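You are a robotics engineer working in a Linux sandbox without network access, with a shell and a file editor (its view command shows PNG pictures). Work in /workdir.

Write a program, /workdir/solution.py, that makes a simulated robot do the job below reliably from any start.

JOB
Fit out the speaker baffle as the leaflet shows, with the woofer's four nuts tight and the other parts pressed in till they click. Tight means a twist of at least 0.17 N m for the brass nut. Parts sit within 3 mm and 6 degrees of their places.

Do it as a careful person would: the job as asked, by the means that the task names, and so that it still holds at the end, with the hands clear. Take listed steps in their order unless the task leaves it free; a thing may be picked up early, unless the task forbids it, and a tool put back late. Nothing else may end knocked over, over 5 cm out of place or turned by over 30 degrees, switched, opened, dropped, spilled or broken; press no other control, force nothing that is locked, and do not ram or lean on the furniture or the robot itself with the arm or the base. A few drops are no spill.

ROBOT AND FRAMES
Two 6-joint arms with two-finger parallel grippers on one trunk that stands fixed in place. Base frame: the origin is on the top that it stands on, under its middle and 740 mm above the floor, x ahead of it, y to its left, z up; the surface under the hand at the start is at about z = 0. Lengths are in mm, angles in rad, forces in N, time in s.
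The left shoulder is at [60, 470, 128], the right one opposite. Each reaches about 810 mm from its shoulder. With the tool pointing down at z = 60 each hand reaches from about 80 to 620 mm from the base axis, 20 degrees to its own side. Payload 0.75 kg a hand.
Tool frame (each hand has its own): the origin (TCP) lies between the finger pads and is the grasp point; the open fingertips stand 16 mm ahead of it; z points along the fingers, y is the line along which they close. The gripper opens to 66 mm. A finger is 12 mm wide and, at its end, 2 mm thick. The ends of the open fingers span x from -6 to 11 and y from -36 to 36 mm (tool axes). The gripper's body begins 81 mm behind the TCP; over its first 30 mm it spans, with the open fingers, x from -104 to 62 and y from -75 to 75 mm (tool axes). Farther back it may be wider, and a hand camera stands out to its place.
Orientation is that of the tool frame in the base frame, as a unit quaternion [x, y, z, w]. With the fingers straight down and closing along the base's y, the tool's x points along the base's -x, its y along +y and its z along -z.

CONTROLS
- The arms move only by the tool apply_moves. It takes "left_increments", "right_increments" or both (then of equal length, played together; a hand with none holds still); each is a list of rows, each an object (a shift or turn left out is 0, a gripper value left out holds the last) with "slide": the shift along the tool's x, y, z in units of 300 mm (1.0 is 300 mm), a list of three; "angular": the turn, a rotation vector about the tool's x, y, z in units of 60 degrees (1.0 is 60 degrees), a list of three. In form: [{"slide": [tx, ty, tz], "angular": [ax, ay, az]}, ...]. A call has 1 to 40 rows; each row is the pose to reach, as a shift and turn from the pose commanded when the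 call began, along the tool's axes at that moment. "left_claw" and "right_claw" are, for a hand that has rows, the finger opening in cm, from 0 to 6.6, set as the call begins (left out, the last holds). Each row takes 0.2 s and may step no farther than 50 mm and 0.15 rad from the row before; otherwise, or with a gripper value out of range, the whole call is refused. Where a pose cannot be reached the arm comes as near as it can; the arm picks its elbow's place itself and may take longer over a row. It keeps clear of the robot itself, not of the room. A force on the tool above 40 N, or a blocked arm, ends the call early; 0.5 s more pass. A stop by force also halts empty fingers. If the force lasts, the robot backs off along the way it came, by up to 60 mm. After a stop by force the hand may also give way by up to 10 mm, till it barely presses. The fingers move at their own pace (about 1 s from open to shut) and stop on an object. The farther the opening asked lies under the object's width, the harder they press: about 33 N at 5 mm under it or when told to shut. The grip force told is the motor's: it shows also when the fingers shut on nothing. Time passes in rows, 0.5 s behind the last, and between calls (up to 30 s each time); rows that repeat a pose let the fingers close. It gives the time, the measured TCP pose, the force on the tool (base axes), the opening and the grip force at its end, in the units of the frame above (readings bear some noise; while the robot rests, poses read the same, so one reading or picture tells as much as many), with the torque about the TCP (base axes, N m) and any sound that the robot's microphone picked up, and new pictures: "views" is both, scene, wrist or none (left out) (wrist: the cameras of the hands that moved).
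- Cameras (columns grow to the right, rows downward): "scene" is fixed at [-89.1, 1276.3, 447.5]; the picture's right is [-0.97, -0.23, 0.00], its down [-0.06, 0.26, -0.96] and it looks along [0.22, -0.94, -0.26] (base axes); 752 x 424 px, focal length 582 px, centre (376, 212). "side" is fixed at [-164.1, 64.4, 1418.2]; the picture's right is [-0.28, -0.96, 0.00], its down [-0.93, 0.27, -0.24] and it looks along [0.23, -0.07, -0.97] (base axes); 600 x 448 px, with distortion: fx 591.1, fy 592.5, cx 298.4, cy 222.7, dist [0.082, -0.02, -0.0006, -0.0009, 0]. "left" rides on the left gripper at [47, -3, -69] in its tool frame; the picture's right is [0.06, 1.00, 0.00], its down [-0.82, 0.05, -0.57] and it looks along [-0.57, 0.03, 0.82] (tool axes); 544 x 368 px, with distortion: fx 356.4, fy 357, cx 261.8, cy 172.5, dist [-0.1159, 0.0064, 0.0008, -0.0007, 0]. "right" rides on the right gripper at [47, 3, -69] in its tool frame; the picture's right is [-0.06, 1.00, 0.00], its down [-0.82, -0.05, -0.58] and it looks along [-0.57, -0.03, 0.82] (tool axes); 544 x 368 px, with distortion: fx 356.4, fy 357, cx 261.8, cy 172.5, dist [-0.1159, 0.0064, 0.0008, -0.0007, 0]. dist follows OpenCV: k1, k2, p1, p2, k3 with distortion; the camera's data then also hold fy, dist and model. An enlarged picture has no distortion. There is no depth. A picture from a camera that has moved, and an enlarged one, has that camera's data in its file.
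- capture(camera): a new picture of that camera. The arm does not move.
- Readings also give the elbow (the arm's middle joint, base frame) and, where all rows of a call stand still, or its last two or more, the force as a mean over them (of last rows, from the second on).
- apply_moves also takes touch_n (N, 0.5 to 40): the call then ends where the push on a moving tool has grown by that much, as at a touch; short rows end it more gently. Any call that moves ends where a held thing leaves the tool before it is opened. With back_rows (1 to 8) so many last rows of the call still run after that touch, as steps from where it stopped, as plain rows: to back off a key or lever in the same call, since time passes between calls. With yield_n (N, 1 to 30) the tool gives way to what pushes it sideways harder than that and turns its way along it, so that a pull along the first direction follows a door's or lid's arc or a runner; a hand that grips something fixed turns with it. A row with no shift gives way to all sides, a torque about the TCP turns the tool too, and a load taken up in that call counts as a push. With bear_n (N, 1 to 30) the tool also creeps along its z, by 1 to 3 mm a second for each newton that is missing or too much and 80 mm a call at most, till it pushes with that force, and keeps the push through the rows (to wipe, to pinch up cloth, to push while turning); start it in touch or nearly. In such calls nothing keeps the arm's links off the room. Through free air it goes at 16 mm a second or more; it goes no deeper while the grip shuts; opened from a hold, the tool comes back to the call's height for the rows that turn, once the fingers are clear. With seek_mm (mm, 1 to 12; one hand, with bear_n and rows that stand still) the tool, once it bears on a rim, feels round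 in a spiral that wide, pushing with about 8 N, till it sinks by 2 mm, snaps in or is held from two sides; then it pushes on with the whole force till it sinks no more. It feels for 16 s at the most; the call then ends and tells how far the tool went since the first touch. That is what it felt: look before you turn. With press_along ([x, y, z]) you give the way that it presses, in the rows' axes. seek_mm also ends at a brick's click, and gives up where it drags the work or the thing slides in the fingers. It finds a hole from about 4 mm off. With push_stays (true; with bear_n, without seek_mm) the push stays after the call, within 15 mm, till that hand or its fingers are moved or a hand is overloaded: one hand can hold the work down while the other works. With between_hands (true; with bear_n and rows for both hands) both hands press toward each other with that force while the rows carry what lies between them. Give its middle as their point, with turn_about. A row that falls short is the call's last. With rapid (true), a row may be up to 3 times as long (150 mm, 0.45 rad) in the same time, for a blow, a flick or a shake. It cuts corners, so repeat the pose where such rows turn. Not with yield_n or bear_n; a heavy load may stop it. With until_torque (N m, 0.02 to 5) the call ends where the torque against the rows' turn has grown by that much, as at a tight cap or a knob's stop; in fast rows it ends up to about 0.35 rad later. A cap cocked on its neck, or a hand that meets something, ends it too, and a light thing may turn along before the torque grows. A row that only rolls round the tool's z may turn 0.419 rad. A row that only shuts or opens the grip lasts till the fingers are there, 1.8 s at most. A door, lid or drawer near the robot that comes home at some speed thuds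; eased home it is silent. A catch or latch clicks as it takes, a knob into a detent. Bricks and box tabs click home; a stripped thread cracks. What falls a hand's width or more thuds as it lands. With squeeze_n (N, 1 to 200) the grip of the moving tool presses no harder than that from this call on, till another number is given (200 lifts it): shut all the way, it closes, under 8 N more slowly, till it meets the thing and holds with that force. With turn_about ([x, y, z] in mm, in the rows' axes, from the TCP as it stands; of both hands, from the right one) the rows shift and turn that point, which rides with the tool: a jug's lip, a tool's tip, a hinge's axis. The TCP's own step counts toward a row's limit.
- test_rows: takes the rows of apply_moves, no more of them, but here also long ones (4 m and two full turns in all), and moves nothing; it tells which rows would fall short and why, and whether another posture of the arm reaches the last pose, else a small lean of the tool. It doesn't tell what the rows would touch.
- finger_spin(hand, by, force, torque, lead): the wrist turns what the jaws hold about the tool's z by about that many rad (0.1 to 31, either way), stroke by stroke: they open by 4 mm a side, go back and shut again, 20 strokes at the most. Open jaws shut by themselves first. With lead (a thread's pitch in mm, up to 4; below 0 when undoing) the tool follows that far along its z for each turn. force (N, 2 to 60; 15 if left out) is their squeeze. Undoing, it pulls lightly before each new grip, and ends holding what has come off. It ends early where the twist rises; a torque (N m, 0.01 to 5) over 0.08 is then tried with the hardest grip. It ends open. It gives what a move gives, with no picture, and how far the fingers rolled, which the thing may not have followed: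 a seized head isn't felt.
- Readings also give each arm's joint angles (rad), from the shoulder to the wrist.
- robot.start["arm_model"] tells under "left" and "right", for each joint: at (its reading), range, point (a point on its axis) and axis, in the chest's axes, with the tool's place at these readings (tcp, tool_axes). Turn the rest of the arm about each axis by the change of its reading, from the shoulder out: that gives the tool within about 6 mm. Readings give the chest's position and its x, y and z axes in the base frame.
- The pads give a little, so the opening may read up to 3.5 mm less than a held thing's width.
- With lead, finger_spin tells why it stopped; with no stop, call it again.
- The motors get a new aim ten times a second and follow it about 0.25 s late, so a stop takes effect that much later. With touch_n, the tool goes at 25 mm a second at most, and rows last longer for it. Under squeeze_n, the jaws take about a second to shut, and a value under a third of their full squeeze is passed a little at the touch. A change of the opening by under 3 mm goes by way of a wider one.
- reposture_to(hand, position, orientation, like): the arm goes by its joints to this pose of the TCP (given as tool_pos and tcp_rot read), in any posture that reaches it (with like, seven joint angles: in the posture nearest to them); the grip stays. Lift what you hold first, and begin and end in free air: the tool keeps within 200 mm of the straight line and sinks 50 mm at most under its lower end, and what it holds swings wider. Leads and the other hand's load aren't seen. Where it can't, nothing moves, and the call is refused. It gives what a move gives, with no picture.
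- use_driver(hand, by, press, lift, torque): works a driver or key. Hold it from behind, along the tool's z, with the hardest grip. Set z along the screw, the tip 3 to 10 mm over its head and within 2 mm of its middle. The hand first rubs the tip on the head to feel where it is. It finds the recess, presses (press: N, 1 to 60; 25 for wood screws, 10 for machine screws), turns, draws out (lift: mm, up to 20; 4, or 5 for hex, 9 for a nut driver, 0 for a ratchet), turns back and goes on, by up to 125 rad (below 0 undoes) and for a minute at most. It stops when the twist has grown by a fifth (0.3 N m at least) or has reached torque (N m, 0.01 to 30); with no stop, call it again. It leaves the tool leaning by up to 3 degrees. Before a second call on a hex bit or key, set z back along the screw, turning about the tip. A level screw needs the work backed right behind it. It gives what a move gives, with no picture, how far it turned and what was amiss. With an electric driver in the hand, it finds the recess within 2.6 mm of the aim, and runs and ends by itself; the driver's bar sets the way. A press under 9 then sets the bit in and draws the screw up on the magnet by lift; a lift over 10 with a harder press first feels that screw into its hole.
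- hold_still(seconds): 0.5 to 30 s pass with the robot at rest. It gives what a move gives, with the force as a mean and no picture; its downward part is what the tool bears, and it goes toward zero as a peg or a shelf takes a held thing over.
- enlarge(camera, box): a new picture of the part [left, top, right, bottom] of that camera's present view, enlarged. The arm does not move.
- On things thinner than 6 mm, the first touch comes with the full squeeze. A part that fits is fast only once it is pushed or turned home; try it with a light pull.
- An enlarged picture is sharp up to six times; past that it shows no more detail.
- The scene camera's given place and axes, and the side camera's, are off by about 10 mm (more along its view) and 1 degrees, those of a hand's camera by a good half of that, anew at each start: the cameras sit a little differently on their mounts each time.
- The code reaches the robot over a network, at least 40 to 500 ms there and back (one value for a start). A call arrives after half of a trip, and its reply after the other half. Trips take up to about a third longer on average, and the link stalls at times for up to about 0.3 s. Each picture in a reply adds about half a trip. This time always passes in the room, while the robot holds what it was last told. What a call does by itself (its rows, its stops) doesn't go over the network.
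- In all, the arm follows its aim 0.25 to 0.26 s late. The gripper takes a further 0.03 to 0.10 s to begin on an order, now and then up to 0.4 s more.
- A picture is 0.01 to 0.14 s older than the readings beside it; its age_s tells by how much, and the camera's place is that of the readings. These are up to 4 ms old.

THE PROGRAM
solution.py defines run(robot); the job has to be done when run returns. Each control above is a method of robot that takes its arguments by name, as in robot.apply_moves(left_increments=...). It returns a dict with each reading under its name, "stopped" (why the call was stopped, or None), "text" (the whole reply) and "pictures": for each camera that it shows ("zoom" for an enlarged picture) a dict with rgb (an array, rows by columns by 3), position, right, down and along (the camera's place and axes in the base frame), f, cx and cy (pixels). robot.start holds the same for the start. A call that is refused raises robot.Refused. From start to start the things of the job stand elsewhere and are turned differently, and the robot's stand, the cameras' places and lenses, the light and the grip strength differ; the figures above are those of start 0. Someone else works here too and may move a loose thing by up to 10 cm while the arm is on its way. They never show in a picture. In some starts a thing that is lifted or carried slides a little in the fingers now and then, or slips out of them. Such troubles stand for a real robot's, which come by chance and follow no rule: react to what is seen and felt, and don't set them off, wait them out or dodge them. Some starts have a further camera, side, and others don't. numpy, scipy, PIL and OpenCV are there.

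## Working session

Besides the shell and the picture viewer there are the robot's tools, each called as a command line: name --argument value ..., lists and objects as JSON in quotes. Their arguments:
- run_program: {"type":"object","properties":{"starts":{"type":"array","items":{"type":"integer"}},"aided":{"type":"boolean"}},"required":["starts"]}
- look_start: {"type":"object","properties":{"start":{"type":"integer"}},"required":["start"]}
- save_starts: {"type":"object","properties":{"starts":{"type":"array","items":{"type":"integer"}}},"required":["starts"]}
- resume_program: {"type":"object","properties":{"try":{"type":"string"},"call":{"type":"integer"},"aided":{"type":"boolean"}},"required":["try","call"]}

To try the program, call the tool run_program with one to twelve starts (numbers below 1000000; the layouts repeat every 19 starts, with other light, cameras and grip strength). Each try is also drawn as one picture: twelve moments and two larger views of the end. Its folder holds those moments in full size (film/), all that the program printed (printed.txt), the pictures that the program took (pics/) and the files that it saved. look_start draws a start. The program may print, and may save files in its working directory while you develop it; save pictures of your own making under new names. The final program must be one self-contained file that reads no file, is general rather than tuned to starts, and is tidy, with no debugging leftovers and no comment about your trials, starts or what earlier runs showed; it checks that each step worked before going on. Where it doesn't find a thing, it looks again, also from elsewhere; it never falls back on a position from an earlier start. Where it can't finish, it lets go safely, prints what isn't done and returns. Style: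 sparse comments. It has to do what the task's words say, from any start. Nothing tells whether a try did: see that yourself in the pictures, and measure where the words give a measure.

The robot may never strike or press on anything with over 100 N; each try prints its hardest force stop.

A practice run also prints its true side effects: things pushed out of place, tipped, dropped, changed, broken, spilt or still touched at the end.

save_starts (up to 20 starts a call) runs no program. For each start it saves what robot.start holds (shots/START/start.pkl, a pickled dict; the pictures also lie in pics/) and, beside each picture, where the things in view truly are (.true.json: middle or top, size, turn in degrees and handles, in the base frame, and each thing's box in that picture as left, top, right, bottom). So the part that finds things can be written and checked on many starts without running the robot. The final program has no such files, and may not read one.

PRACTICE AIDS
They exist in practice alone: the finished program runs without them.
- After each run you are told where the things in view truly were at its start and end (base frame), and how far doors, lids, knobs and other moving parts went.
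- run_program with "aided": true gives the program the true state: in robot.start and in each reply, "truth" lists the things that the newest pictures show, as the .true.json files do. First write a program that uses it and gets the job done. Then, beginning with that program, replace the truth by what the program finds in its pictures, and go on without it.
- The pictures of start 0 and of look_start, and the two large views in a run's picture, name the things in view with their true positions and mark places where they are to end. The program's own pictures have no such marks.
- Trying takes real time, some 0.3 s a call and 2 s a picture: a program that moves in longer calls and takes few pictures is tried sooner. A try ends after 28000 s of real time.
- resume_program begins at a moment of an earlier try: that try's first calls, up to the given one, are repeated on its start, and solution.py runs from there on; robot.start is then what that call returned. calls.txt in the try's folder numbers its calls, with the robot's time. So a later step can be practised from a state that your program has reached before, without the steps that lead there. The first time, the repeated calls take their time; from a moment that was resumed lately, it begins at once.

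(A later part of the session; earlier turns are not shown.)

run_program --starts '[39,40,43,44,45,48,50,53,54,55]' --aided true

```text
start 39: the program ran to its end; ended at 1396 s after 869 calls; force stops 0; side effects: none; picture: runs/024_start39/film.png
truly, at the start (base frame, mm): speaker baffle middle [315.0, 30.0, 29.0], turned -90.0 degrees; woofer middle [375.0, 295.0, 38.0], turned -86.0 degrees; brass nut middle [477.0, 150.0, 11.0], turned -87.0 degrees; brass nut middle [316.0, 465.0, 9.0], turned -83.0 degrees; brass nut middle [288.0, 390.0, 18.0], turned -157.0 degrees; tweeter middle [413.0, -265.0, 25.0], turned -90.0 degrees; port tube middle [393.0, -338.0, 42.0], turned -83.0 degrees; crossover board middle [342.0, -190.0, 22.0], turned -90.0 degrees; large coil middle [342.0, -260.0, 20.0], turned -90.0 degrees; small coil middle [273.0, -368.0, 9.0], turned -169.0 degrees; large capacitor middle [237.0, -440.0, 17.0], turned 165.0 degrees; small capacitor middle [166.0, -366.0, 13.0], turned -60.0 degrees; resistor middle [182.0, -324.0, 6.0], turned -66.0 degrees; speaker board middle [330.0, 30.0, 5.0], turned -90.0 degrees; speaker leaflet middle [599.0, 50.0, 133.0], turned -92.0 degrees
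truly, at the end (base frame, mm): speaker baffle middle [313.0, 35.0, 29.0], turned -91.0 degrees; woofer middle [314.0, 116.0, 62.0], turned -91.0 degrees; brass nut middle [261.0, 170.0, 44.0], turned 48.0 degrees; brass nut middle [260.0, 64.0, 44.0], turned -53.0 degrees; brass nut middle [367.0, 169.0, 44.0], turned -143.0 degrees; brass nut middle [366.0, 63.0, 44.0], turned 158.0 degrees; tweeter middle [300.0, 1.0, 39.0], turned -68.0 degrees; port tube middle [372.0, -8.0, 52.0], turned 58.0 degrees; crossover board middle [312.0, -84.0, 46.0], turned -91.0 degrees; large coil middle [376.0, -85.0, 56.0], turned -76.0 degrees; small coil middle [330.0, -85.0, 54.0], turned 148.0 degrees; large capacitor middle [292.0, -84.0, 62.0], turned -177.0 degrees; small capacitor middle [263.0, -84.0, 58.0], turned -53.0 degrees; resistor middle [237.0, -84.0, 52.0], turned -91.0 degrees; red t-shirt middle [538.0, 518.0, 50.0]; blue t-shirt middle [545.0, -464.0, 60.0]
The baffle is fitted out.

start 40: the program ran to its end; ended at 1656 s after 1033 calls; force stops 0; side effects: none; picture: runs/024_start40/film.png
truly, at the start (base frame, mm): speaker baffle middle [265.0, 30.0, 29.0], turned -90.0 degrees; woofer middle [325.0, 295.0, 38.0], turned -86.0 degrees; brass nut middle [128.0, 54.0, 9.0], turned 87.0 degrees; brass nut middle [269.0, 431.0, 9.0], turned -26.0 degrees; brass nut middle [84.0, 348.0, 9.0], turned 20.0 degrees; brass nut middle [230.0, 386.0, 18.0], turned -118.0 degrees; tweeter middle [363.0, -265.0, 25.0], turned -90.0 degrees; port tube middle [315.0, -325.0, 42.0], turned -90.0 degrees; crossover board middle [292.0, -190.0, 22.0], turned -90.0 degrees; large coil middle [238.0, -364.0, 16.0], turned 42.0 degrees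; small coil middle [253.0, -257.0, 18.0], turned -128.0 degrees; large capacitor middle [435.0, -135.0, 11.0], turned 91.0 degrees; small capacitor middle [10.0, -306.0, 13.0], turned 118.0 degrees; resistor middle [162.0, -369.0, 6.0], turned -152.0 degrees; speaker board middle [280.0, 30.0, 5.0], turned -90.0 degrees; speaker leaflet middle [556.0, -5.0, 133.0], turned -90.0 degrees
truly, at the end (base frame, mm): speaker baffle middle [258.0, 42.0, 29.0], turned -93.0 degrees; woofer middle [262.0, 124.0, 62.0], turned -93.0 degrees; brass nut middle [211.0, 179.0, 44.0], turned 55.0 degrees; brass nut middle [317.0, 174.0, 44.0], turned 33.0 degrees; brass nut middle [207.0, 73.0, 44.0], turned 20.0 degrees; brass nut middle [312.0, 68.0, 44.0], turned -166.0 degrees; tweeter middle [245.0, 8.0, 39.0], turned -54.0 degrees; port tube middle [316.0, -3.0, 52.0], turned -119.0 degrees; crossover board middle [253.0, -77.0, 46.0], turned -93.0 degrees; large coil middle [317.0, -80.0, 56.0], turned -7.0 degrees; small coil middle [271.0, -78.0, 54.0], turned -145.0 degrees; large capacitor middle [435.0, -135.0, 11.0], turned 91.0 degrees; small capacitor middle [10.0, -306.0, 13.0], turned 118.0 degrees; resistor middle [122.0, -249.0, 8.0], turned -61.0 degrees; blue t-shirt middle [495.0, -464.0, 60.0]; red t-shirt middle [488.0, 518.0, 50.0]
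Stopped, because there is no way to grasp the resistor. Not done: resistor, small capacitor, large capacitor.

start 43: the program ran to its end; ended at 1282 s after 837 calls; force stops 0; side effects: none; picture: runs/024_start43/film.png
truly, at the start (base frame, mm): speaker baffle middle [315.0, 80.0, 29.0], turned -90.0 degrees; woofer middle [375.0, 345.0, 38.0], turned -86.0 degrees; brass nut middle [469.0, 70.0, 9.0], turned 68.0 degrees; brass nut middle [213.0, 373.0, 18.0], turned 145.0 degrees; brass nut middle [220.0, 521.0, 9.0], turned 46.0 degrees; brass nut middle [224.0, 477.0, 9.0], turned 4.0 degrees; tweeter middle [413.0, -215.0, 25.0], turned -90.0 degrees; port tube middle [118.0, -317.0, 19.0], turned -83.0 degrees; crossover board middle [342.0, -140.0, 22.0], turned -90.0 degrees; large coil middle [305.0, -207.0, 20.0], turned 167.0 degrees; small coil middle [252.0, -269.0, 18.0], turned 70.0 degrees; large capacitor middle [259.0, -321.0, 17.0], turned 151.0 degrees; small capacitor middle [258.0, -362.0, 13.0], turned -154.0 degrees; resistor middle [227.0, -203.0, 17.0], turned -87.0 degrees; speaker board middle [330.0, 80.0, 5.0], turned -90.0 degrees; speaker leaflet middle [595.0, 80.0, 133.0], turned -90.0 degrees
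truly, at the end (base frame, mm): speaker baffle middle [313.0, 81.0, 29.0], turned -91.0 degrees; woofer middle [315.0, 163.0, 62.0], turned -91.0 degrees; brass nut middle [367.0, 109.0, 44.0], turned 10.0 degrees; brass nut middle [263.0, 217.0, 44.0], turned 85.0 degrees; brass nut middle [369.0, 215.0, 44.0], turned -54.0 degrees; brass nut middle [261.0, 111.0, 44.0], turned -155.0 degrees; tweeter middle [300.0, 48.0, 39.0], turned -64.0 degrees; port tube middle [372.0, 38.0, 52.0], turned -80.0 degrees; crossover board middle [311.0, -38.0, 46.0], turned -91.0 degrees; large coil middle [375.0, -39.0, 56.0], turned 176.0 degrees; small coil middle [329.0, -38.0, 54.0], turned 63.0 degrees; large capacitor middle [292.0, -38.0, 62.0], turned 112.0 degrees; small capacitor middle [263.0, -37.0, 58.0], turned -158.0 degrees; resistor middle [236.0, -36.0, 52.0], turned -91.0 degrees; blue t-shirt middle [545.0, -414.0, 60.0]; laundry tub middle [535.0, -413.0, 40.0], turned -90.0 degrees
The baffle is fitted out.

start 44: the program ran to its end; ended at 1236 s after 747 calls; force stops 0; side effects: none; picture: runs/024_start44/film.png
truly, at the start (base frame, mm): speaker baffle middle [315.0, 80.0, 29.0], turned -90.0 degrees; woofer middle [375.0, 345.0, 38.0], turned -86.0 degrees; brass nut middle [452.0, 225.0, 18.0], turned -29.0 degrees; brass nut middle [143.0, 160.0, 9.0], turned -64.0 degrees; brass nut middle [215.0, 419.0, 18.0], turned -2.0 degrees; brass nut middle [102.0, 360.0, 9.0], turned 102.0 degrees; tweeter middle [337.0, -235.0, 25.0], turned 75.0 degrees; port tube middle [327.0, -324.0, 33.0], turned -137.0 degrees; crossover board middle [342.0, -140.0, 22.0], turned -90.0 degrees; large coil middle [255.0, -347.0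, 11.0], turned 119.0 degrees; small coil middle [153.0, -271.0, 9.0], turned -26.0 degrees; large capacitor middle [448.0, -70.0, 26.0], turned -167.0 degrees; small capacitor middle [254.0, -283.0, 22.0], turned -31.0 degrees; resistor middle [124.0, -363.0, 8.0], turned -179.0 degrees; speaker board middle [330.0, 80.0, 5.0], turned -90.0 degrees; speaker leaflet middle [591.0, 114.0, 133.0], turned -89.0 degrees
truly, at the end (base frame, mm): speaker baffle middle [314.0, 81.0, 29.0], turned -91.0 degrees; woofer middle [316.0, 162.0, 62.0], turned -91.0 degrees; brass nut middle [368.0, 109.0, 44.0], turned -20.0 degrees; brass nut middle [264.0, 217.0, 44.0], turned -80.0 degrees; brass nut middle [370.0, 215.0, 44.0], turned -64.0 degrees; brass nut middle [262.0, 111.0, 44.0], turned 103.0 degrees; tweeter middle [301.0, 47.0, 39.0], turned 110.0 degrees; port tube middle [373.0, 38.0, 52.0], turned -79.0 degrees; crossover board middle [311.0, -38.0, 46.0], turned -91.0 degrees; large coil middle [375.0, -39.0, 56.0], turned 136.0 degrees; small coil middle [329.0, -38.0, 54.0], turned -61.0 degrees; large capacitor middle [292.0, -38.0, 63.0], turned 175.0 degrees; small capacitor middle [263.0, -37.0, 58.0], turned -26.0 degrees; resistor middle [236.0, -37.0, 52.0], turned 89.0 degrees; blue t-shirt middle [545.0, -414.0, 60.0]; laundry tub middle [535.0, -413.0, 40.0], turned -90.0 degrees
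The baffle is fitted out.

start 45: the program ran to its end; ended at 1287 s after 809 calls; force stops 0; side effects: none; picture: runs/024_start45/film.png
truly, at the start (base frame, mm): speaker baffle middle [315.0, -20.0, 29.0], turned -90.0 degrees; woofer middle [375.0, 245.0, 38.0], turned -86.0 degrees; brass nut middle [467.0, 30.0, 9.0], turned 39.0 degrees; brass nut middle [172.0, 261.0, 9.0], turned -127.0 degrees; brass nut middle [146.0, 317.0, 9.0], turned -111.0 degrees; brass nut middle [312.0, 389.0, 9.0], turned -134.0 degrees; tweeter middle [413.0, -315.0, 25.0], turned -90.0 degrees; port tube middle [224.0, -477.0, 18.0], turned -172.0 degrees; crossover board middle [342.0, -240.0, 22.0], turned -90.0 degrees; large coil middle [338.0, -351.0, 20.0], turned -123.0 degrees; small coil middle [287.0, -414.0, 13.0], turned -167.0 degrees; large capacitor middle [399.0, -383.0, 26.0], turned 17.0 degrees; small capacitor middle [213.0, -355.0, 22.0], turned 162.0 degrees; resistor middle [165.0, -126.0, 8.0], turned -161.0 degrees; red t-shirt middle [538.0, 468.0, 50.0]; blue t-shirt middle [545.0, -514.0, 60.0]
truly, at the end (base frame, mm): speaker baffle middle [307.0, -12.0, 29.0], turned -92.0 degrees; woofer middle [310.0, 69.0, 62.0], turned -91.0 degrees; brass nut middle [361.0, 16.0, 44.0], turned -44.0 degrees; brass nut middle [258.0, 124.0, 44.0], turned -141.0 degrees; brass nut middle [255.0, 18.0, 44.0], turned -158.0 degrees; brass nut middle [364.0, 122.0, 44.0], turned -138.0 degrees; tweeter middle [294.0, -46.0, 39.0], turned -51.0 degrees; port tube middle [366.0, -56.0, 52.0], turned 3.0 degrees; crossover board middle [304.0, -131.0, 46.0], turned -91.0 degrees; large coil middle [368.0, -132.0, 56.0], turned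 -138.0 degrees; small coil middle [322.0, -131.0, 54.0], turned -74.0 degrees; large capacitor middle [285.0, -130.0, 62.0], turned -41.0 degrees; small capacitor middle [256.0, -130.0, 59.0], turned 169.0 degrees; resistor middle [229.0, -129.0, 52.0], turned -91.0 degrees; blue t-shirt middle [545.0, -514.0, 60.0]; red t-shirt middle [538.0, 468.0, 50.0]
The baffle is fitted out.

start 48: the program ran to its end; ended at 1587 s after 788 calls; force stops 0; side effects: none; picture: runs/024_start48/film.png
truly, at the start (base frame, mm): speaker baffle middle [315.0, -220.0, 29.0], turned -90.0 degrees; woofer middle [375.0, 45.0, 38.0], turned -86.0 degrees; brass nut middle [94.0, 135.0, 9.0], turned -93.0 degrees; brass nut middle [302.0, 211.0, 9.0], turned 164.0 degrees; brass nut middle [206.0, 70.0, 18.0], turned -179.0 degrees; brass nut middle [225.0, 175.0, 9.0], turned 173.0 degrees; tweeter middle [413.0, -515.0, 25.0], turned -90.0 degrees; port tube middle [365.0, -575.0, 42.0], turned -90.0 degrees; crossover board middle [369.0, -430.0, 22.0], turned 86.0 degrees; large coil middle [342.0, -510.0, 20.0], turned -90.0 degrees; small coil middle [93.0, -579.0, 9.0], turned -117.0 degrees; large capacitor middle [241.0, -581.0, 26.0], turned -70.0 degrees; small capacitor middle [218.0, -647.0, 13.0], turned -109.0 degrees; resistor middle [288.0, -626.0, 8.0], turned 71.0 degrees; speaker board middle [330.0, -220.0, 5.0], turned -90.0 degrees; red t-shirt middle [538.0, 268.0, 50.0]
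truly, at the end (base frame, mm): speaker baffle middle [335.0, -204.0, 29.0], turned -91.0 degrees; woofer middle [336.0, -122.0, 62.0], turned 179.0 degrees; brass nut middle [282.0, -174.0, 44.0], turned -150.0 degrees; brass nut middle [391.0, -70.0, 44.0], turned 59.0 degrees; brass nut middle [285.0, -68.0, 44.0], turned 139.0 degrees; brass nut middle [388.0, -176.0, 44.0], turned 137.0 degrees; tweeter middle [322.0, -237.0, 39.0], turned -44.0 degrees; port tube middle [394.0, -247.0, 52.0], turned 22.0 degrees; crossover board middle [332.0, -323.0, 46.0], turned -91.0 degrees; large coil middle [396.0, -324.0, 56.0], turned -56.0 degrees; small coil middle [350.0, -323.0, 54.0], turned -25.0 degrees; large capacitor middle [313.0, -322.0, 62.0], turned -14.0 degrees; small capacitor middle [284.0, -322.0, 58.0], turned -31.0 degrees; resistor middle [257.0, -321.0, 52.0], turned -91.0 degrees; speaker board middle [330.0, -220.0, 5.0], turned -90.0 degrees; red t-shirt middle [538.0, 268.0, 50.0]
The baffle is fitted out.

start 50: the program ran to its end; ended at 1887 s after 1118 calls; force stops 0; side effects: none; picture: runs/024_start50/film.png
truly, at the start (base frame, mm): speaker baffle middle [265.0, -170.0, 29.0], turned -90.0 degrees; woofer middle [325.0, 95.0, 38.0], turned -86.0 degrees; brass nut middle [210.0, 30.0, 18.0], turned -90.0 degrees; brass nut middle [178.0, 185.0, 18.0], turned -75.0 degrees; brass nut middle [234.0, 234.0, 9.0], turned 21.0 degrees; brass nut middle [71.0, 181.0, 9.0], turned -145.0 degrees; tweeter middle [363.0, -465.0, 25.0], turned -90.0 degrees; port tube middle [317.0, -543.0, 42.0], turned -1.0 degrees; crossover board middle [292.0, -390.0, 22.0], turned -90.0 degrees; large coil middle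 [292.0, -460.0, 20.0], turned -90.0 degrees; small coil middle [103.0, -613.0, 9.0], turned -62.0 degrees; large capacitor middle [220.0, -578.0, 17.0], turned 175.0 degrees; small capacitor middle [208.0, -634.0, 13.0], turned -27.0 degrees; resistor middle [232.0, -525.0, 17.0], turned -179.0 degrees; red t-shirt middle [488.0, 318.0, 50.0]; laundry tub middle [485.0, 323.0, 40.0], turned -90.0 degrees
truly, at the end (base frame, mm): speaker baffle middle [263.0, -175.0, 29.0], turned -90.0 degrees; woofer middle [264.0, -93.0, 62.0], turned -91.0 degrees; brass nut middle [211.0, -40.0, 44.0], turned -120.0 degrees; brass nut middle [316.0, -146.0, 44.0], turned -34.0 degrees; brass nut middle [317.0, -40.0, 44.0], turned -5.0 degrees; brass nut middle [210.0, -146.0, 44.0], turned -171.0 degrees; tweeter middle [251.0, -209.0, 39.0], turned -32.0 degrees; port tube middle [323.0, -218.0, 52.0], turned -63.0 degrees; crossover board middle [262.0, -294.0, 46.0], turned -90.0 degrees; large coil middle [326.0, -295.0, 56.0], turned -67.0 degrees; small coil middle [280.0, -294.0, 54.0], turned 44.0 degrees; large capacitor middle [243.0, -294.0, 62.0], turned -120.0 degrees; small capacitor middle [214.0, -294.0, 58.0], turned 76.0 degrees; resistor middle [187.0, -294.0, 52.0], turned -90.0 degrees; red t-shirt middle [488.0, 318.0, 50.0]; laundry tub middle [485.0, 323.0, 40.0], turned -90.0 degrees
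The baffle is fitted out.

start 53: the program ran to its end; ended at 1477 s after 805 calls; force stops 0; side effects: none; picture: runs/024_start53/film.png
truly, at the start (base frame, mm): speaker baffle middle [315.0, -220.0, 29.0], turned -90.0 degrees; woofer middle [346.0, 86.0, 38.0], turned -2.0 degrees; brass nut middle [452.0, -65.0, 18.0], turned 117.0 degrees; brass nut middle [219.0, 92.0, 18.0], turned -170.0 degrees; brass nut middle [277.0, 249.0, 9.0], turned 98.0 degrees; brass nut middle [128.0, 115.0, 9.0], turned 157.0 degrees; tweeter middle [462.0, -331.0, 23.0], turned -12.0 degrees; port tube middle [305.0, -618.0, 33.0], turned 11.0 degrees; crossover board middle [342.0, -440.0, 22.0], turned -90.0 degrees; large coil middle [344.0, -530.0, 20.0], turned -145.0 degrees; small coil middle [278.0, -505.0, 18.0], turned -90.0 degrees; large capacitor middle [216.0, -628.0, 17.0], turned -10.0 degrees; small capacitor middle [474.0, -417.0, 8.0], turned -84.0 degrees; resistor middle [161.0, -600.0, 8.0], turned 101.0 degrees; red t-shirt middle [538.0, 268.0, 50.0]; laundry tub middle [535.0, 273.0, 40.0], turned -90.0 degrees
truly, at the end (base frame, mm): speaker baffle middle [310.0, -227.0, 29.0], turned -90.0 degrees; woofer middle [310.0, -146.0, 62.0], turned 1.0 degrees; brass nut middle [363.0, -198.0, 44.0], turned 104.0 degrees; brass nut middle [256.0, -93.0, 44.0], turned 157.0 degrees; brass nut middle [362.0, -92.0, 44.0], turned 11.0 degrees; brass nut middle [257.0, -199.0, 44.0], turned 99.0 degrees; tweeter middle [298.0, -261.0, 39.0], turned -161.0 degrees; port tube middle [370.0, -269.0, 52.0], turned 86.0 degrees; crossover board middle [325.0, -417.0, 22.0], turned -92.0 degrees; large coil middle [344.0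, -530.0, 20.0], turned -145.0 degrees; small coil middle [278.0, -505.0, 18.0], turned -90.0 degrees; large capacitor middle [216.0, -628.0, 17.0], turned -10.0 degrees; small capacitor middle [474.0, -417.0, 8.0], turned -84.0 degrees; resistor middle [161.0, -600.0, 8.0], turned 101.0 degrees; speaker board middle [330.0, -220.0, 5.0], turned -90.0 degrees; red t-shirt middle [538.0, 268.0, 50.0]
Stopped, because there is no way to grasp the crossover board. Not done: crossover board, large coil, small coil, resistor, small capacitor, large capacitor.

start 54: the program ran to its end; ended at 1307 s after 746 calls; force stops 0; side effects: none; picture: runs/024_start54/film.png
truly, at the start (base frame, mm): speaker baffle middle [315.0, 180.0, 29.0], turned -90.0 degrees; woofer middle [375.0, 445.0, 38.0], turned -86.0 degrees; brass nut middle [350.0, 556.0, 18.0], turned 152.0 degrees; brass nut middle [129.0, 78.0, 9.0], turned -6.0 degrees; brass nut middle [478.0, 281.0, 9.0], turned -130.0 degrees; brass nut middle [253.0, 492.0, 18.0], turned -87.0 degrees; tweeter middle [462.0, 67.0, 23.0], turned -95.0 degrees; port tube middle [126.0, -177.0, 33.0], turned -105.0 degrees; crossover board middle [342.0, -40.0, 22.0], turned -90.0 degrees; large coil middle [342.0, -110.0, 20.0], turned -90.0 degrees; small coil middle [272.0, -263.0, 9.0], turned -92.0 degrees; large capacitor middle [263.0, -225.0, 11.0], turned -177.0 degrees; small capacitor middle [289.0, -155.0, 22.0], turned 160.0 degrees; resistor middle [334.0, -166.0, 17.0], turned -154.0 degrees; speaker board middle [330.0, 180.0, 5.0], turned -90.0 degrees; speaker leaflet middle [610.0, 160.0, 133.0], turned -90.0 degrees
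truly, at the end (base frame, mm): speaker baffle middle [309.0, 185.0, 29.0], turned -90.0 degrees; woofer middle [309.0, 267.0, 62.0], turned -90.0 degrees; brass nut middle [363.0, 320.0, 44.0], turned 43.0 degrees; brass nut middle [256.0, 215.0, 44.0], turned 11.0 degrees; brass nut middle [362.0, 214.0, 44.0], turned -33.0 degrees; brass nut middle [257.0, 321.0, 44.0], turned -146.0 degrees; tweeter middle [297.0, 151.0, 39.0], turned -115.0 degrees; port tube middle [369.0, 143.0, 52.0], turned -73.0 degrees; crossover board middle [309.0, 66.0, 46.0], turned -90.0 degrees; large coil middle [373.0, 66.0, 56.0], turned -84.0 degrees; small coil middle [327.0, 66.0, 54.0], turned -120.0 degrees; large capacitor middle [290.0, 67.0, 62.0], turned 105.0 degrees; small capacitor middle [261.0, 67.0, 58.0], turned 147.0 degrees; resistor middle [234.0, 67.0, 52.0], turned -90.0 degrees; speaker board middle [330.0, 180.0, 5.0], turned -90.0 degrees; blue t-shirt middle [545.0, -314.0, 60.0]
The baffle is fitted out.

start 55: the program ran to its end; ended at 2079 s after 1212 calls; force stops 1, the hardest at 42 N; side effects: none; picture: runs/024_start55/film.png
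truly, at the start (base frame, mm): speaker baffle middle [315.0, -220.0, 29.0], turned -90.0 degrees; woofer middle [345.0, 54.0, 38.0], turned -178.0 degrees; brass nut middle [137.0, -208.0, 9.0], turned -100.0 degrees; brass nut middle [103.0, 161.0, 9.0], turned -83.0 degrees; brass nut middle [282.0, 236.0, 9.0], turned 90.0 degrees; brass nut middle [237.0, 63.0, 18.0], turned -76.0 degrees; tweeter middle [413.0, -515.0, 25.0], turned -90.0 degrees; port tube middle [251.0, -708.0, 33.0], turned 49.0 degrees; crossover board middle [342.0, -440.0, 22.0], turned -90.0 degrees; large coil middle [305.0, -516.0, 20.0], turned -12.0 degrees; small coil middle [97.0, -584.0, 9.0], turned 15.0 degrees; large capacitor middle [339.0, -578.0, 26.0], turned -14.0 degrees; small capacitor middle [186.0, -542.0, 8.0], turned -98.0 degrees; resistor middle [295.0, -580.0, 17.0], turned 87.0 degrees; red t-shirt middle [538.0, 268.0, 50.0]; laundry tub middle [535.0, 273.0, 40.0], turned -90.0 degrees
truly, at the end (base frame, mm): speaker baffle middle [309.0, -222.0, 29.0], turned -90.0 degrees; woofer middle [309.0, -141.0, 62.0], turned -180.0 degrees; brass nut middle [362.0, -193.0, 44.0], turned -152.0 degrees; brass nut middle [256.0, -194.0, 44.0], turned -114.0 degrees; brass nut middle [362.0, -87.0, 44.0], turned 42.0 degrees; brass nut middle [256.0, -88.0, 44.0], turned -128.0 degrees; tweeter middle [298.0, -256.0, 39.0], turned -36.0 degrees; port tube middle [370.0, -264.0, 52.0], turned 133.0 degrees; crossover board middle [310.0, -341.0, 46.0], turned -90.0 degrees; large coil middle [374.0, -341.0, 56.0], turned 30.0 degrees; small coil middle [328.0, -341.0, 54.0], turned 119.0 degrees; large capacitor middle [291.0, -342.0, 62.0], turned 68.0 degrees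; small capacitor middle [260.0, -342.0, 59.0], turned -93.0 degrees; resistor middle [235.0, -341.0, 52.0], turned -90.0 degrees; speaker board middle [330.0, -220.0, 5.0], turned -90.0 degrees; red t-shirt middle [538.0, 268.0, 50.0]
The baffle is fitted out.
```

```bash
cd /workdir; cat tmp/h1.py | head -20; python3 tmp/h1.py runs/024_* | cut -c1-600; for d in runs/024_*; do echo == $d; grep -a "SETBACK\|DROPPED\|REFUSED\|surveyed\|LOST\|again\|sought\|Traceback" $d/out.txt | cut -c1-230; done
```

```text
import sys,pickle
for d in sys.argv[1:]:
    L=pickle.load(open(d+'/log.pkl','rb')); print(d)
    for i,(n,k,r) in enumerate(L):
        if r.get('heard'):
            s='left' if 'left_increments' in k else 'right'
            print(i,r['time'],n,{a:b for a,b in k.items() if 'incre' not in a},len(k.get(s+'_increments',[])),r['heard'],r[s+'_contact_force'],r[s+'_tool_pos'],r[s+'_grip_width'])
runs/024_start39
536 1021.4 apply_moves {} 1 snap [-0.2, 1.7, 5.8] [379.0, -14.3, 56.7] 33.0
566 1061.3 apply_moves {} 1 snap [3.2, 2.4, 1.4] [307.8, -8.2, 55.0] 36.7
597 1095.4 apply_moves {} 1 snap [1.0, 2.6, 8.0] [320.3, -94.3, 53.1] 53.6
640 1147.7 apply_moves {} 1 snap [0.7, 1.9, 7.5] [381.6, -91.0, 84.0] 16.3
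681 1199.6 apply_moves {} 1 snap [0.2, 1.5, 2.1] [338.7, -91.3, 80.4] 12.1
740 1300.5 apply_moves {} 1 snap [-0.2, 0.8, 7.7] [244.2, -91.3, 67.4] 10.5
831 1348.4 apply_moves {} 1 snap [3.0, 4.6, 6.1] [272.4, -92.5, 70.7] 14.5
865 1388.8 apply_moves {} 1 snap [3.4, 5.0, 10.1] [300.4, -93.4, 70.6] 20.7
runs/024_start40
429 702.6 apply_moves {} 19 thud [3.1, -5.8, 1.1] [191.6, 101.3, 155.6] 0.0
765 1311.3 apply_moves {} 1 snap [1.7, 0.6, -0.3] [321.9, -11.8, 55.9] 32.9
792 1344.8 apply_moves {} 1 snap [0.9, 3.8, 10.7] [251.5, -0.7, 53.7] 36.7
824 1379.0 apply_moves {} 1 snap [0.6, 2.9, 0.4] [258.7, -87.6, 51.6] 53.7
867 1431.3 apply_moves {} 1 snap, pop [0.8, 1.6, 10.0] [322.8, -86.2, 82.9] 16.5
882 1446.8 apply_moves {} 1 snap [0.5, 0.1, 9.8] [258.4, -89.0, 60.8] 41.5
921 1492.3 apply_moves {} 1 snap [0.4, -0.4, 5.3] [276.5, -84.8, 79.1] 12.0
runs/024_start43
563 933.1 apply_moves {} 1 snap [2.2, -2.9, 11.9] [373.3, 41.4, 55.1] 32.7
595 975.8 apply_moves {} 1 snap [1.1, 0.0, 2.7] [304.9, 39.6, 51.9] 36.5
625 1008.6 apply_moves {} 1 snap [2.3, 5.1, 7.7] [316.3, -45.4, 49.8] 53.4
668 1061.2 apply_moves {} 1 snap [-2.3, -3.4, 6.6] [379.8, -42.6, 82.4] 16.5
717 1138.7 apply_moves {} 1 snap [-2.9, -6.7, 0.7] [334.8, -43.2, 78.6] 12.1
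745 1173.0 apply_moves {} 1 snap [3.2, 4.9, 8.6] [241.1, -42.5, 65.1] 11.0
746 1174.3 apply_moves {'right_claw': 2.2} 1 pop [-2.6, -2.9, 1.5] [236.5, -42.1, 65.4] 21.7
763 1189.7 apply_moves {} 1 snap [1.8, 1.4, 9.0] [241.5, -40.4, 75.5] 0.0
793 1228.5 apply_moves {} 1 snap [0.8, 2.0, 10.1] [268.6, -44.2, 67.2] 14.7
833 1274.3 apply_moves {} 1 snap [1.2, 2.0, 7.7] [297.6, -45.0, 71.8] 20.5
runs/024_start44
442 850.9 apply_moves {} 1 snap [3.9, 3.6, 10.1] [375.3, 37.7, 57.2] 32.9
472 892.6 apply_moves {} 1 snap [-1.3, -2.5, 10.7] [302.6, 45.9, 55.4] 36.7
508 935.7 apply_moves {} 1 snap [2.0, 4.9, 10.6] [315.5, -40.2, 51.2] 53.7
553 995.5 apply_moves {} 1 snap [0.5, 0.6, 9.9] [378.4, -36.6, 81.7] 16.2
554 996.4 apply_moves {} 1 pop [-1.0, -1.9, 2.9] [378.5, -36.5, 81.7] 16.2
572 1016.8 apply_moves {} 1 snap [-3.5, -3.4, 9.0] [313.2, -40.7, 59.7] 40.9
619 1074.2 apply_moves {} 1 snap [2.1, 2.5, 13.0] [331.3, -36.3, 77.9] 11.8
673 1137.8 apply_moves {} 1 snap [0.5, 1.1, 5.5] [237.8, -36.5, 64.7] 10.9
703 1178.5 apply_moves {} 1 snap [0.5, -1.6, 11.0] [266.6, -37.2, 66.7] 14.2
743 1228.0 apply_moves {} 1 snap [0.2, -1.0, 7.4] [294.6, -39.0, 69.0] 20.5
runs/024_start45
559 976.7 apply_moves {} 1 snap [1.4, 2.9, 1.9] [362.1, -47.1, 58.2] 32.4
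588 1013.8 apply_moves {} 1 snap [0.0, -1.4, 11.6] [289.5, -35.7, 52.6] 37.0
618 1047.0 apply_moves {} 1 snap [2.1, 3.6, 8.9] [302.4, -122.7, 51.3] 53.1
661 1102.3 apply_moves {} 1 snap [-0.6, -0.6, 8.3] [366.1, -122.1, 82.4] 16.3
703 1159.0 apply_moves {} 1 snap [-0.6, -0.3, 8.3] [318.3, -119.3, 78.3] 12.2
729 1189.9 apply_moves {} 1 pop [-1.0, 0.6, 2.5] [222.8, -118.4, 65.7] 10.9
731 1191.5 apply_moves {} 1 snap, snap [0.2, 0.7, 8.9] [222.6, -117.8, 64.4] 10.9
732 1192.8 apply_moves {'right_claw': 2.2} 1 pop [-1.7, 0.7, 7.7] [220.3, -117.0, 64.8] 21.5
745 1205.3 apply_moves {} 1 snap [0.8, 0.9, 7.9] [222.5, -116.0, 74.7] 0.0
771 1237.9 apply_moves {} 1 pop [-1.7, -1.7, 0.7] [251.2, -119.9, 76.0] 14.5
775 1241.2 apply_moves {} 1 snap [0.7, 2.0, 6.5] [251.5, -119.7, 72.2] 14.5
777 1242.8 apply_moves {} 1 snap [4.2, 6.1, 7.4] [251.5, -119.9, 69.2] 14.5
805 1279.8 apply_moves {} 1 snap [3.7, 5.6, 9.4] [281.7, -121.0, 70.9] 20.6
runs/024_start48
522 1173.3 apply_moves {} 1 snap [1.4, 0.5, 12.6] [395.5, -246.7, 57.2] 32.4
551 1220.4 apply_moves {} 1 snap [2.4, 0.8, 8.1] [323.1, -237.3, 54.9] 36.9
582 1278.9 apply_moves {} 1 snap [8.4, 5.0, 7.5] [331.6, -322.9, 53.2] 53.5
624 1348.5 apply_moves {} 1 snap [1.6, 0.1, 7.3] [400.7, -322.5, 83.1] 16.1
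694 1429.8 apply_moves {} 1 snap [0.0, 0.4, 2.7] [353.8, -320.6, 79.7] 11.6
721 1477.3 apply_moves {} 1 snap [1.8, 1.1, 3.1] [257.4, -320.1, 66.5] 10.8
751 1527.5 apply_moves {} 1 snap [5.1, 3.9, 7.4] [285.8, -321.5, 68.9] 14.6
784 1579.0 apply_moves {} 1 snap [9.0, 4.0, 12.2] [314.8, -321.6, 72.5] 20.5
runs/024_start50
706 1465.5 apply_moves {} 1 snap [0.7, 0.2, 5.1] [322.8, -214.0, 56.2] 32.8
739 1507.9 apply_moves {} 1 snap [2.9, 0.0, 14.8] [249.3, -204.9, 54.8] 37.1
775 1543.7 apply_moves {} 1 snap [0.8, 1.9, 11.2] [261.8, -292.0, 51.8] 53.5
816 1594.6 apply_moves {} 1 snap [0.8, -0.5, 10.9] [328.5, -290.4, 83.4] 16.1
817 1595.5 apply_moves {} 1 pop [-2.7, -1.7, 6.4] [328.5, -290.4, 83.4] 16.1
829 1608.7 apply_moves {} 1 snap [-1.3, 0.5, 10.5] [260.4, -292.9, 61.7] 41.2
926 1670.5 apply_moves {} 1 snap [0.8, 0.8, 4.0] [281.1, -289.1, 79.9] 12.4
966 1707.8 apply_moves {} 1 snap [-1.0, 1.3, 3.8] [184.8, -287.9, 66.9] 10.9
1000 1752.6 apply_moves {} 1 snap [5.5, 6.1, 14.2] [210.9, -292.6, 70.9] 14.6
1002 1755.8 apply_moves {} 6 pop [0.7, 1.1, -4.2] [209.3, -294.8, 117.3] 25.4
1082 1840.8 apply_moves {} 1 snap [-0.5, 1.4, 11.6] [184.1, -285.8, 76.7] 0.0
1083 1841.6 apply_moves {} 1 pop [0.8, -0.4, 7.8] [184.2, -285.9, 76.7] 0.0
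1084 1843.5 apply_moves {} 6 snap [0.0, -0.4, -3.5] [183.7, -287.1, 111.3] 0.0
1114 1880.9 apply_moves {} 1 snap [4.5, 4.6, 9.6] [243.2, -291.2, 71.5] 20.5
runs/024_start53
708 1331.2 apply_moves {} 1 snap [-1.6, -0.6, 6.9] [371.5, -264.1, 59.8] 32.8
740 1377.1 apply_moves {} 1 snap [0.4, 1.8, 15.9] [300.7, -254.5, 55.4] 36.7
runs/024_start54
443 861.2 apply_moves {} 1 snap [2.7, -3.9, 6.9] [372.4, 145.8, 59.3] 32.6
475 903.8 apply_moves {} 1 snap [-0.2, 3.2, 8.0] [298.8, 156.1, 59.4] 36.7
520 956.1 apply_moves {} 1 snap [-0.3, 2.8, 9.9] [309.7, 72.6, 55.3] 53.3
561 1022.8 apply_moves {} 1 snap [1.2, -1.7, 8.6] [376.2, 68.7, 83.8] 16.4
563 1025.7 apply_moves {} 6 pop [1.0, 0.0, -3.4] [376.6, 69.3, 111.3] 16.4
580 1042.8 apply_moves {} 1 snap [0.6, -1.8, 16.3] [312.5, 71.6, 62.1] 41.2
623 1106.4 apply_moves {} 1 snap [-1.9, 2.8, 2.4] [331.0, 69.5, 80.5] 12.0
650 1143.6 apply_moves {} 1 snap [2.5, 2.9, 6.1] [235.5, 60.9, 69.7] 10.7
681 1184.6 apply_moves {} 1 snap [3.2, 6.4, 9.8] [262.7, 59.7, 69.7] 14.6
683 1187.9 apply_moves {} 6 pop [-0.4, -0.2, -2.7] [255.4, 54.0, 108.8] 25.6
696 1206.8 apply_moves {} 1 snap [0.4, -0.7, 10.3] [267.7, 69.6, 88.0] 0.3
742 1299.3 apply_moves {} 1 snap [3.9, -7.2, 10.6] [295.3, 72.3, 70.9] 20.7
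runs/024_start55
597 1187.5 apply_moves {} 1 snap [0.3, 0.1, 6.0] [371.3, -266.7, 55.0] 32.6
629 1228.2 apply_moves {} 1 snap [-0.5, 0.0, 5.8] [299.8, -259.4, 53.9] 36.8
660 1259.1 apply_moves {} 1 snap [-0.1, 0.4, 7.0] [310.8, -344.2, 50.3] 53.7
700 1306.6 apply_moves {} 1 snap [-2.0, -0.5, 6.9] [376.4, -341.6, 82.8] 15.7
791 1363.7 apply_moves {} 1 snap [0.0, -0.7, 5.6] [330.9, -342.1, 78.7] 12.4
835 1422.3 apply_moves {} 1 snap [0.3, 0.0, 2.3] [236.2, -340.9, 75.7] 0.1
1179 2034.9 apply_moves {} 1 snap [6.4, 3.6, 10.5] [263.6, -343.9, 69.9] 14.7
1208 2073.1 apply_moves {} 1 snap [5.7, 2.5, 8.2] [292.0, -344.2, 69.6] 21.0
== runs/024_start39
surveyed 118.00 missing [] ('off', [('crossover board', 10), ('large coil', 11), ('small coil', 12), ('tweeter', 11), ('brass nut', 8), ('large capacitor', 12), ('resistor', 12), ('small capacitor', 12), ('port tube', 12)])
SETBACK the woofer has moved 163.40 
SETBACK the woofer is not where it was 191.70 
== runs/024_start40
surveyed 104.10 missing [] ('off', [('crossover board', 9), ('large coil', 12), ('small coil', 11), ('tweeter', 10), ('large capacitor', 10), ('resistor', 11), ('small capacitor', 11), ('port tube', 11)])
 CARRIER LOST 0.37 94
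SETBACK the baffle is not where it was 322.50 
 baffle again [-2.5  6.8 -1.2] 0.71 873 T[263, 38, 29] tilt 0 yaw -91
SETBACK the brass nut is not where it was 482.80 
SETBACK the left hand was stopped 702.60 heard: thud | stopped in row 15 (left hand): the held thing left the tool;=
 DROPPED brass nut [192.6 102.8 142.7]
SETBACK the brass nut is not where it was 737.10 
SETBACK there is no way to grasp the resistor 1553.70 
SETBACK there is no way to grasp the resistor 1565.80 
SETBACK there is no way to grasp the resistor 1575.70 
SETBACK there is no way to grasp the resistor 1584.50 
SETBACK there is no way to grasp the resistor 1594.40 
SETBACK there is no way to grasp the resistor 1604.70 
SETBACK there is no way to grasp the resistor 1615.70 
SETBACK there is no way to grasp the resistor 1625.80 
SETBACK there is no way to grasp the resistor 1635.60 
SETBACK there is no way to grasp the resistor 1645.50 
== runs/024_start43
surveyed 122.50 missing [] ('off', [('crossover board', 8), ('large coil', 8), ('small coil', 9), ('tweeter', 9), ('large capacitor', 9), ('resistor', 9), ('small capacitor', 10), ('port tube', 9)])
SETBACK the small coil is not where it was 1086.50 
== runs/024_start44
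surveyed 130.80 missing [] ('off', [])
== runs/024_start45
surveyed 159.10 missing [] ('off', [('small coil', 9), ('large capacitor', 8), ('port tube', 9)])
SETBACK the left hand was stopped 715.60 stopped in row 1 (left hand): the held thing left the tool;=
 DROPPED brass nut [312.4 313.2  50.6]
== runs/024_start48
surveyed 137.10 missing [] ('off', [])
SETBACK the nut is not between the fingers 841.30 
 CARRIER LOST 0.18 245
SETBACK the baffle is not where it was 852.20 
 baffle again [24.2 19.8 -0.8] 0.60 927 T[336, -203, 29] tilt 0 yaw -91
== runs/024_start50
surveyed 145.20 missing [] ('off', [('port tube', 716)])
SETBACK the port tube is not where it was 1130.60 
SETBACK the port tube is not where it was 1305.40 
== runs/024_start53
surveyed 264.40 missing [] ('off', [])
SETBACK the brass nut is not where it was 417.60 
SETBACK the left hand was stopped 1063.50 stopped in row 1 (left hand): the held thing left the tool;=
 DROPPED brass nut [229.8 -20.2  21.3]
SETBACK the right hand was stopped 1396.40 stopped in row 9 (right hand): the held thing left the tool;=
 DROPPED crossover board [ 309.2 -351.3   88.2]
SETBACK the crossover board is not where it was 1418.30 
SETBACK there is no way to grasp the crossover board 1438.50 
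SETBACK there is no way to grasp the crossover board 1443.50 
SETBACK there is no way to grasp the crossover board 1448.40 
SETBACK there is no way to grasp the crossover board 1453.20 
SETBACK there is no way to grasp the crossover board 1457.90 
SETBACK there is no way to grasp the crossover board 1462.80 
SETBACK there is no way to grasp the crossover board 1467.60 
SETBACK there is no way to grasp the crossover board 1472.10 
== runs/024_start54
surveyed 119.90 missing [] ('off', [('tweeter', 8), ('brass nut', 8), ('brass nut', 9)])
== runs/024_start55
surveyed 144.50 missing [] ('off', [('resistor', 9)])
SETBACK the brass nut is not where it was 308.60 
SETBACK the right hand was stopped 1441.60 stopped in row 6 (right hand): the force on the tool passed its limit at 42 N (the readings are from after the stop);=
SETBACK the small capacitor is not where it was 1532.80 
SETBACK the small capacitor is not where it was 1558.60 
SETBACK the small capacitor is not where it was 1697.00 
SETBACK the fingers missed the small capacitor 1726.00 
SETBACK the small capacitor is not where it was 1756.00 
SETBACK the small capacitor is not where it was 1789.70 
SETBACK the small capacitor was not found 1869.90 
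```

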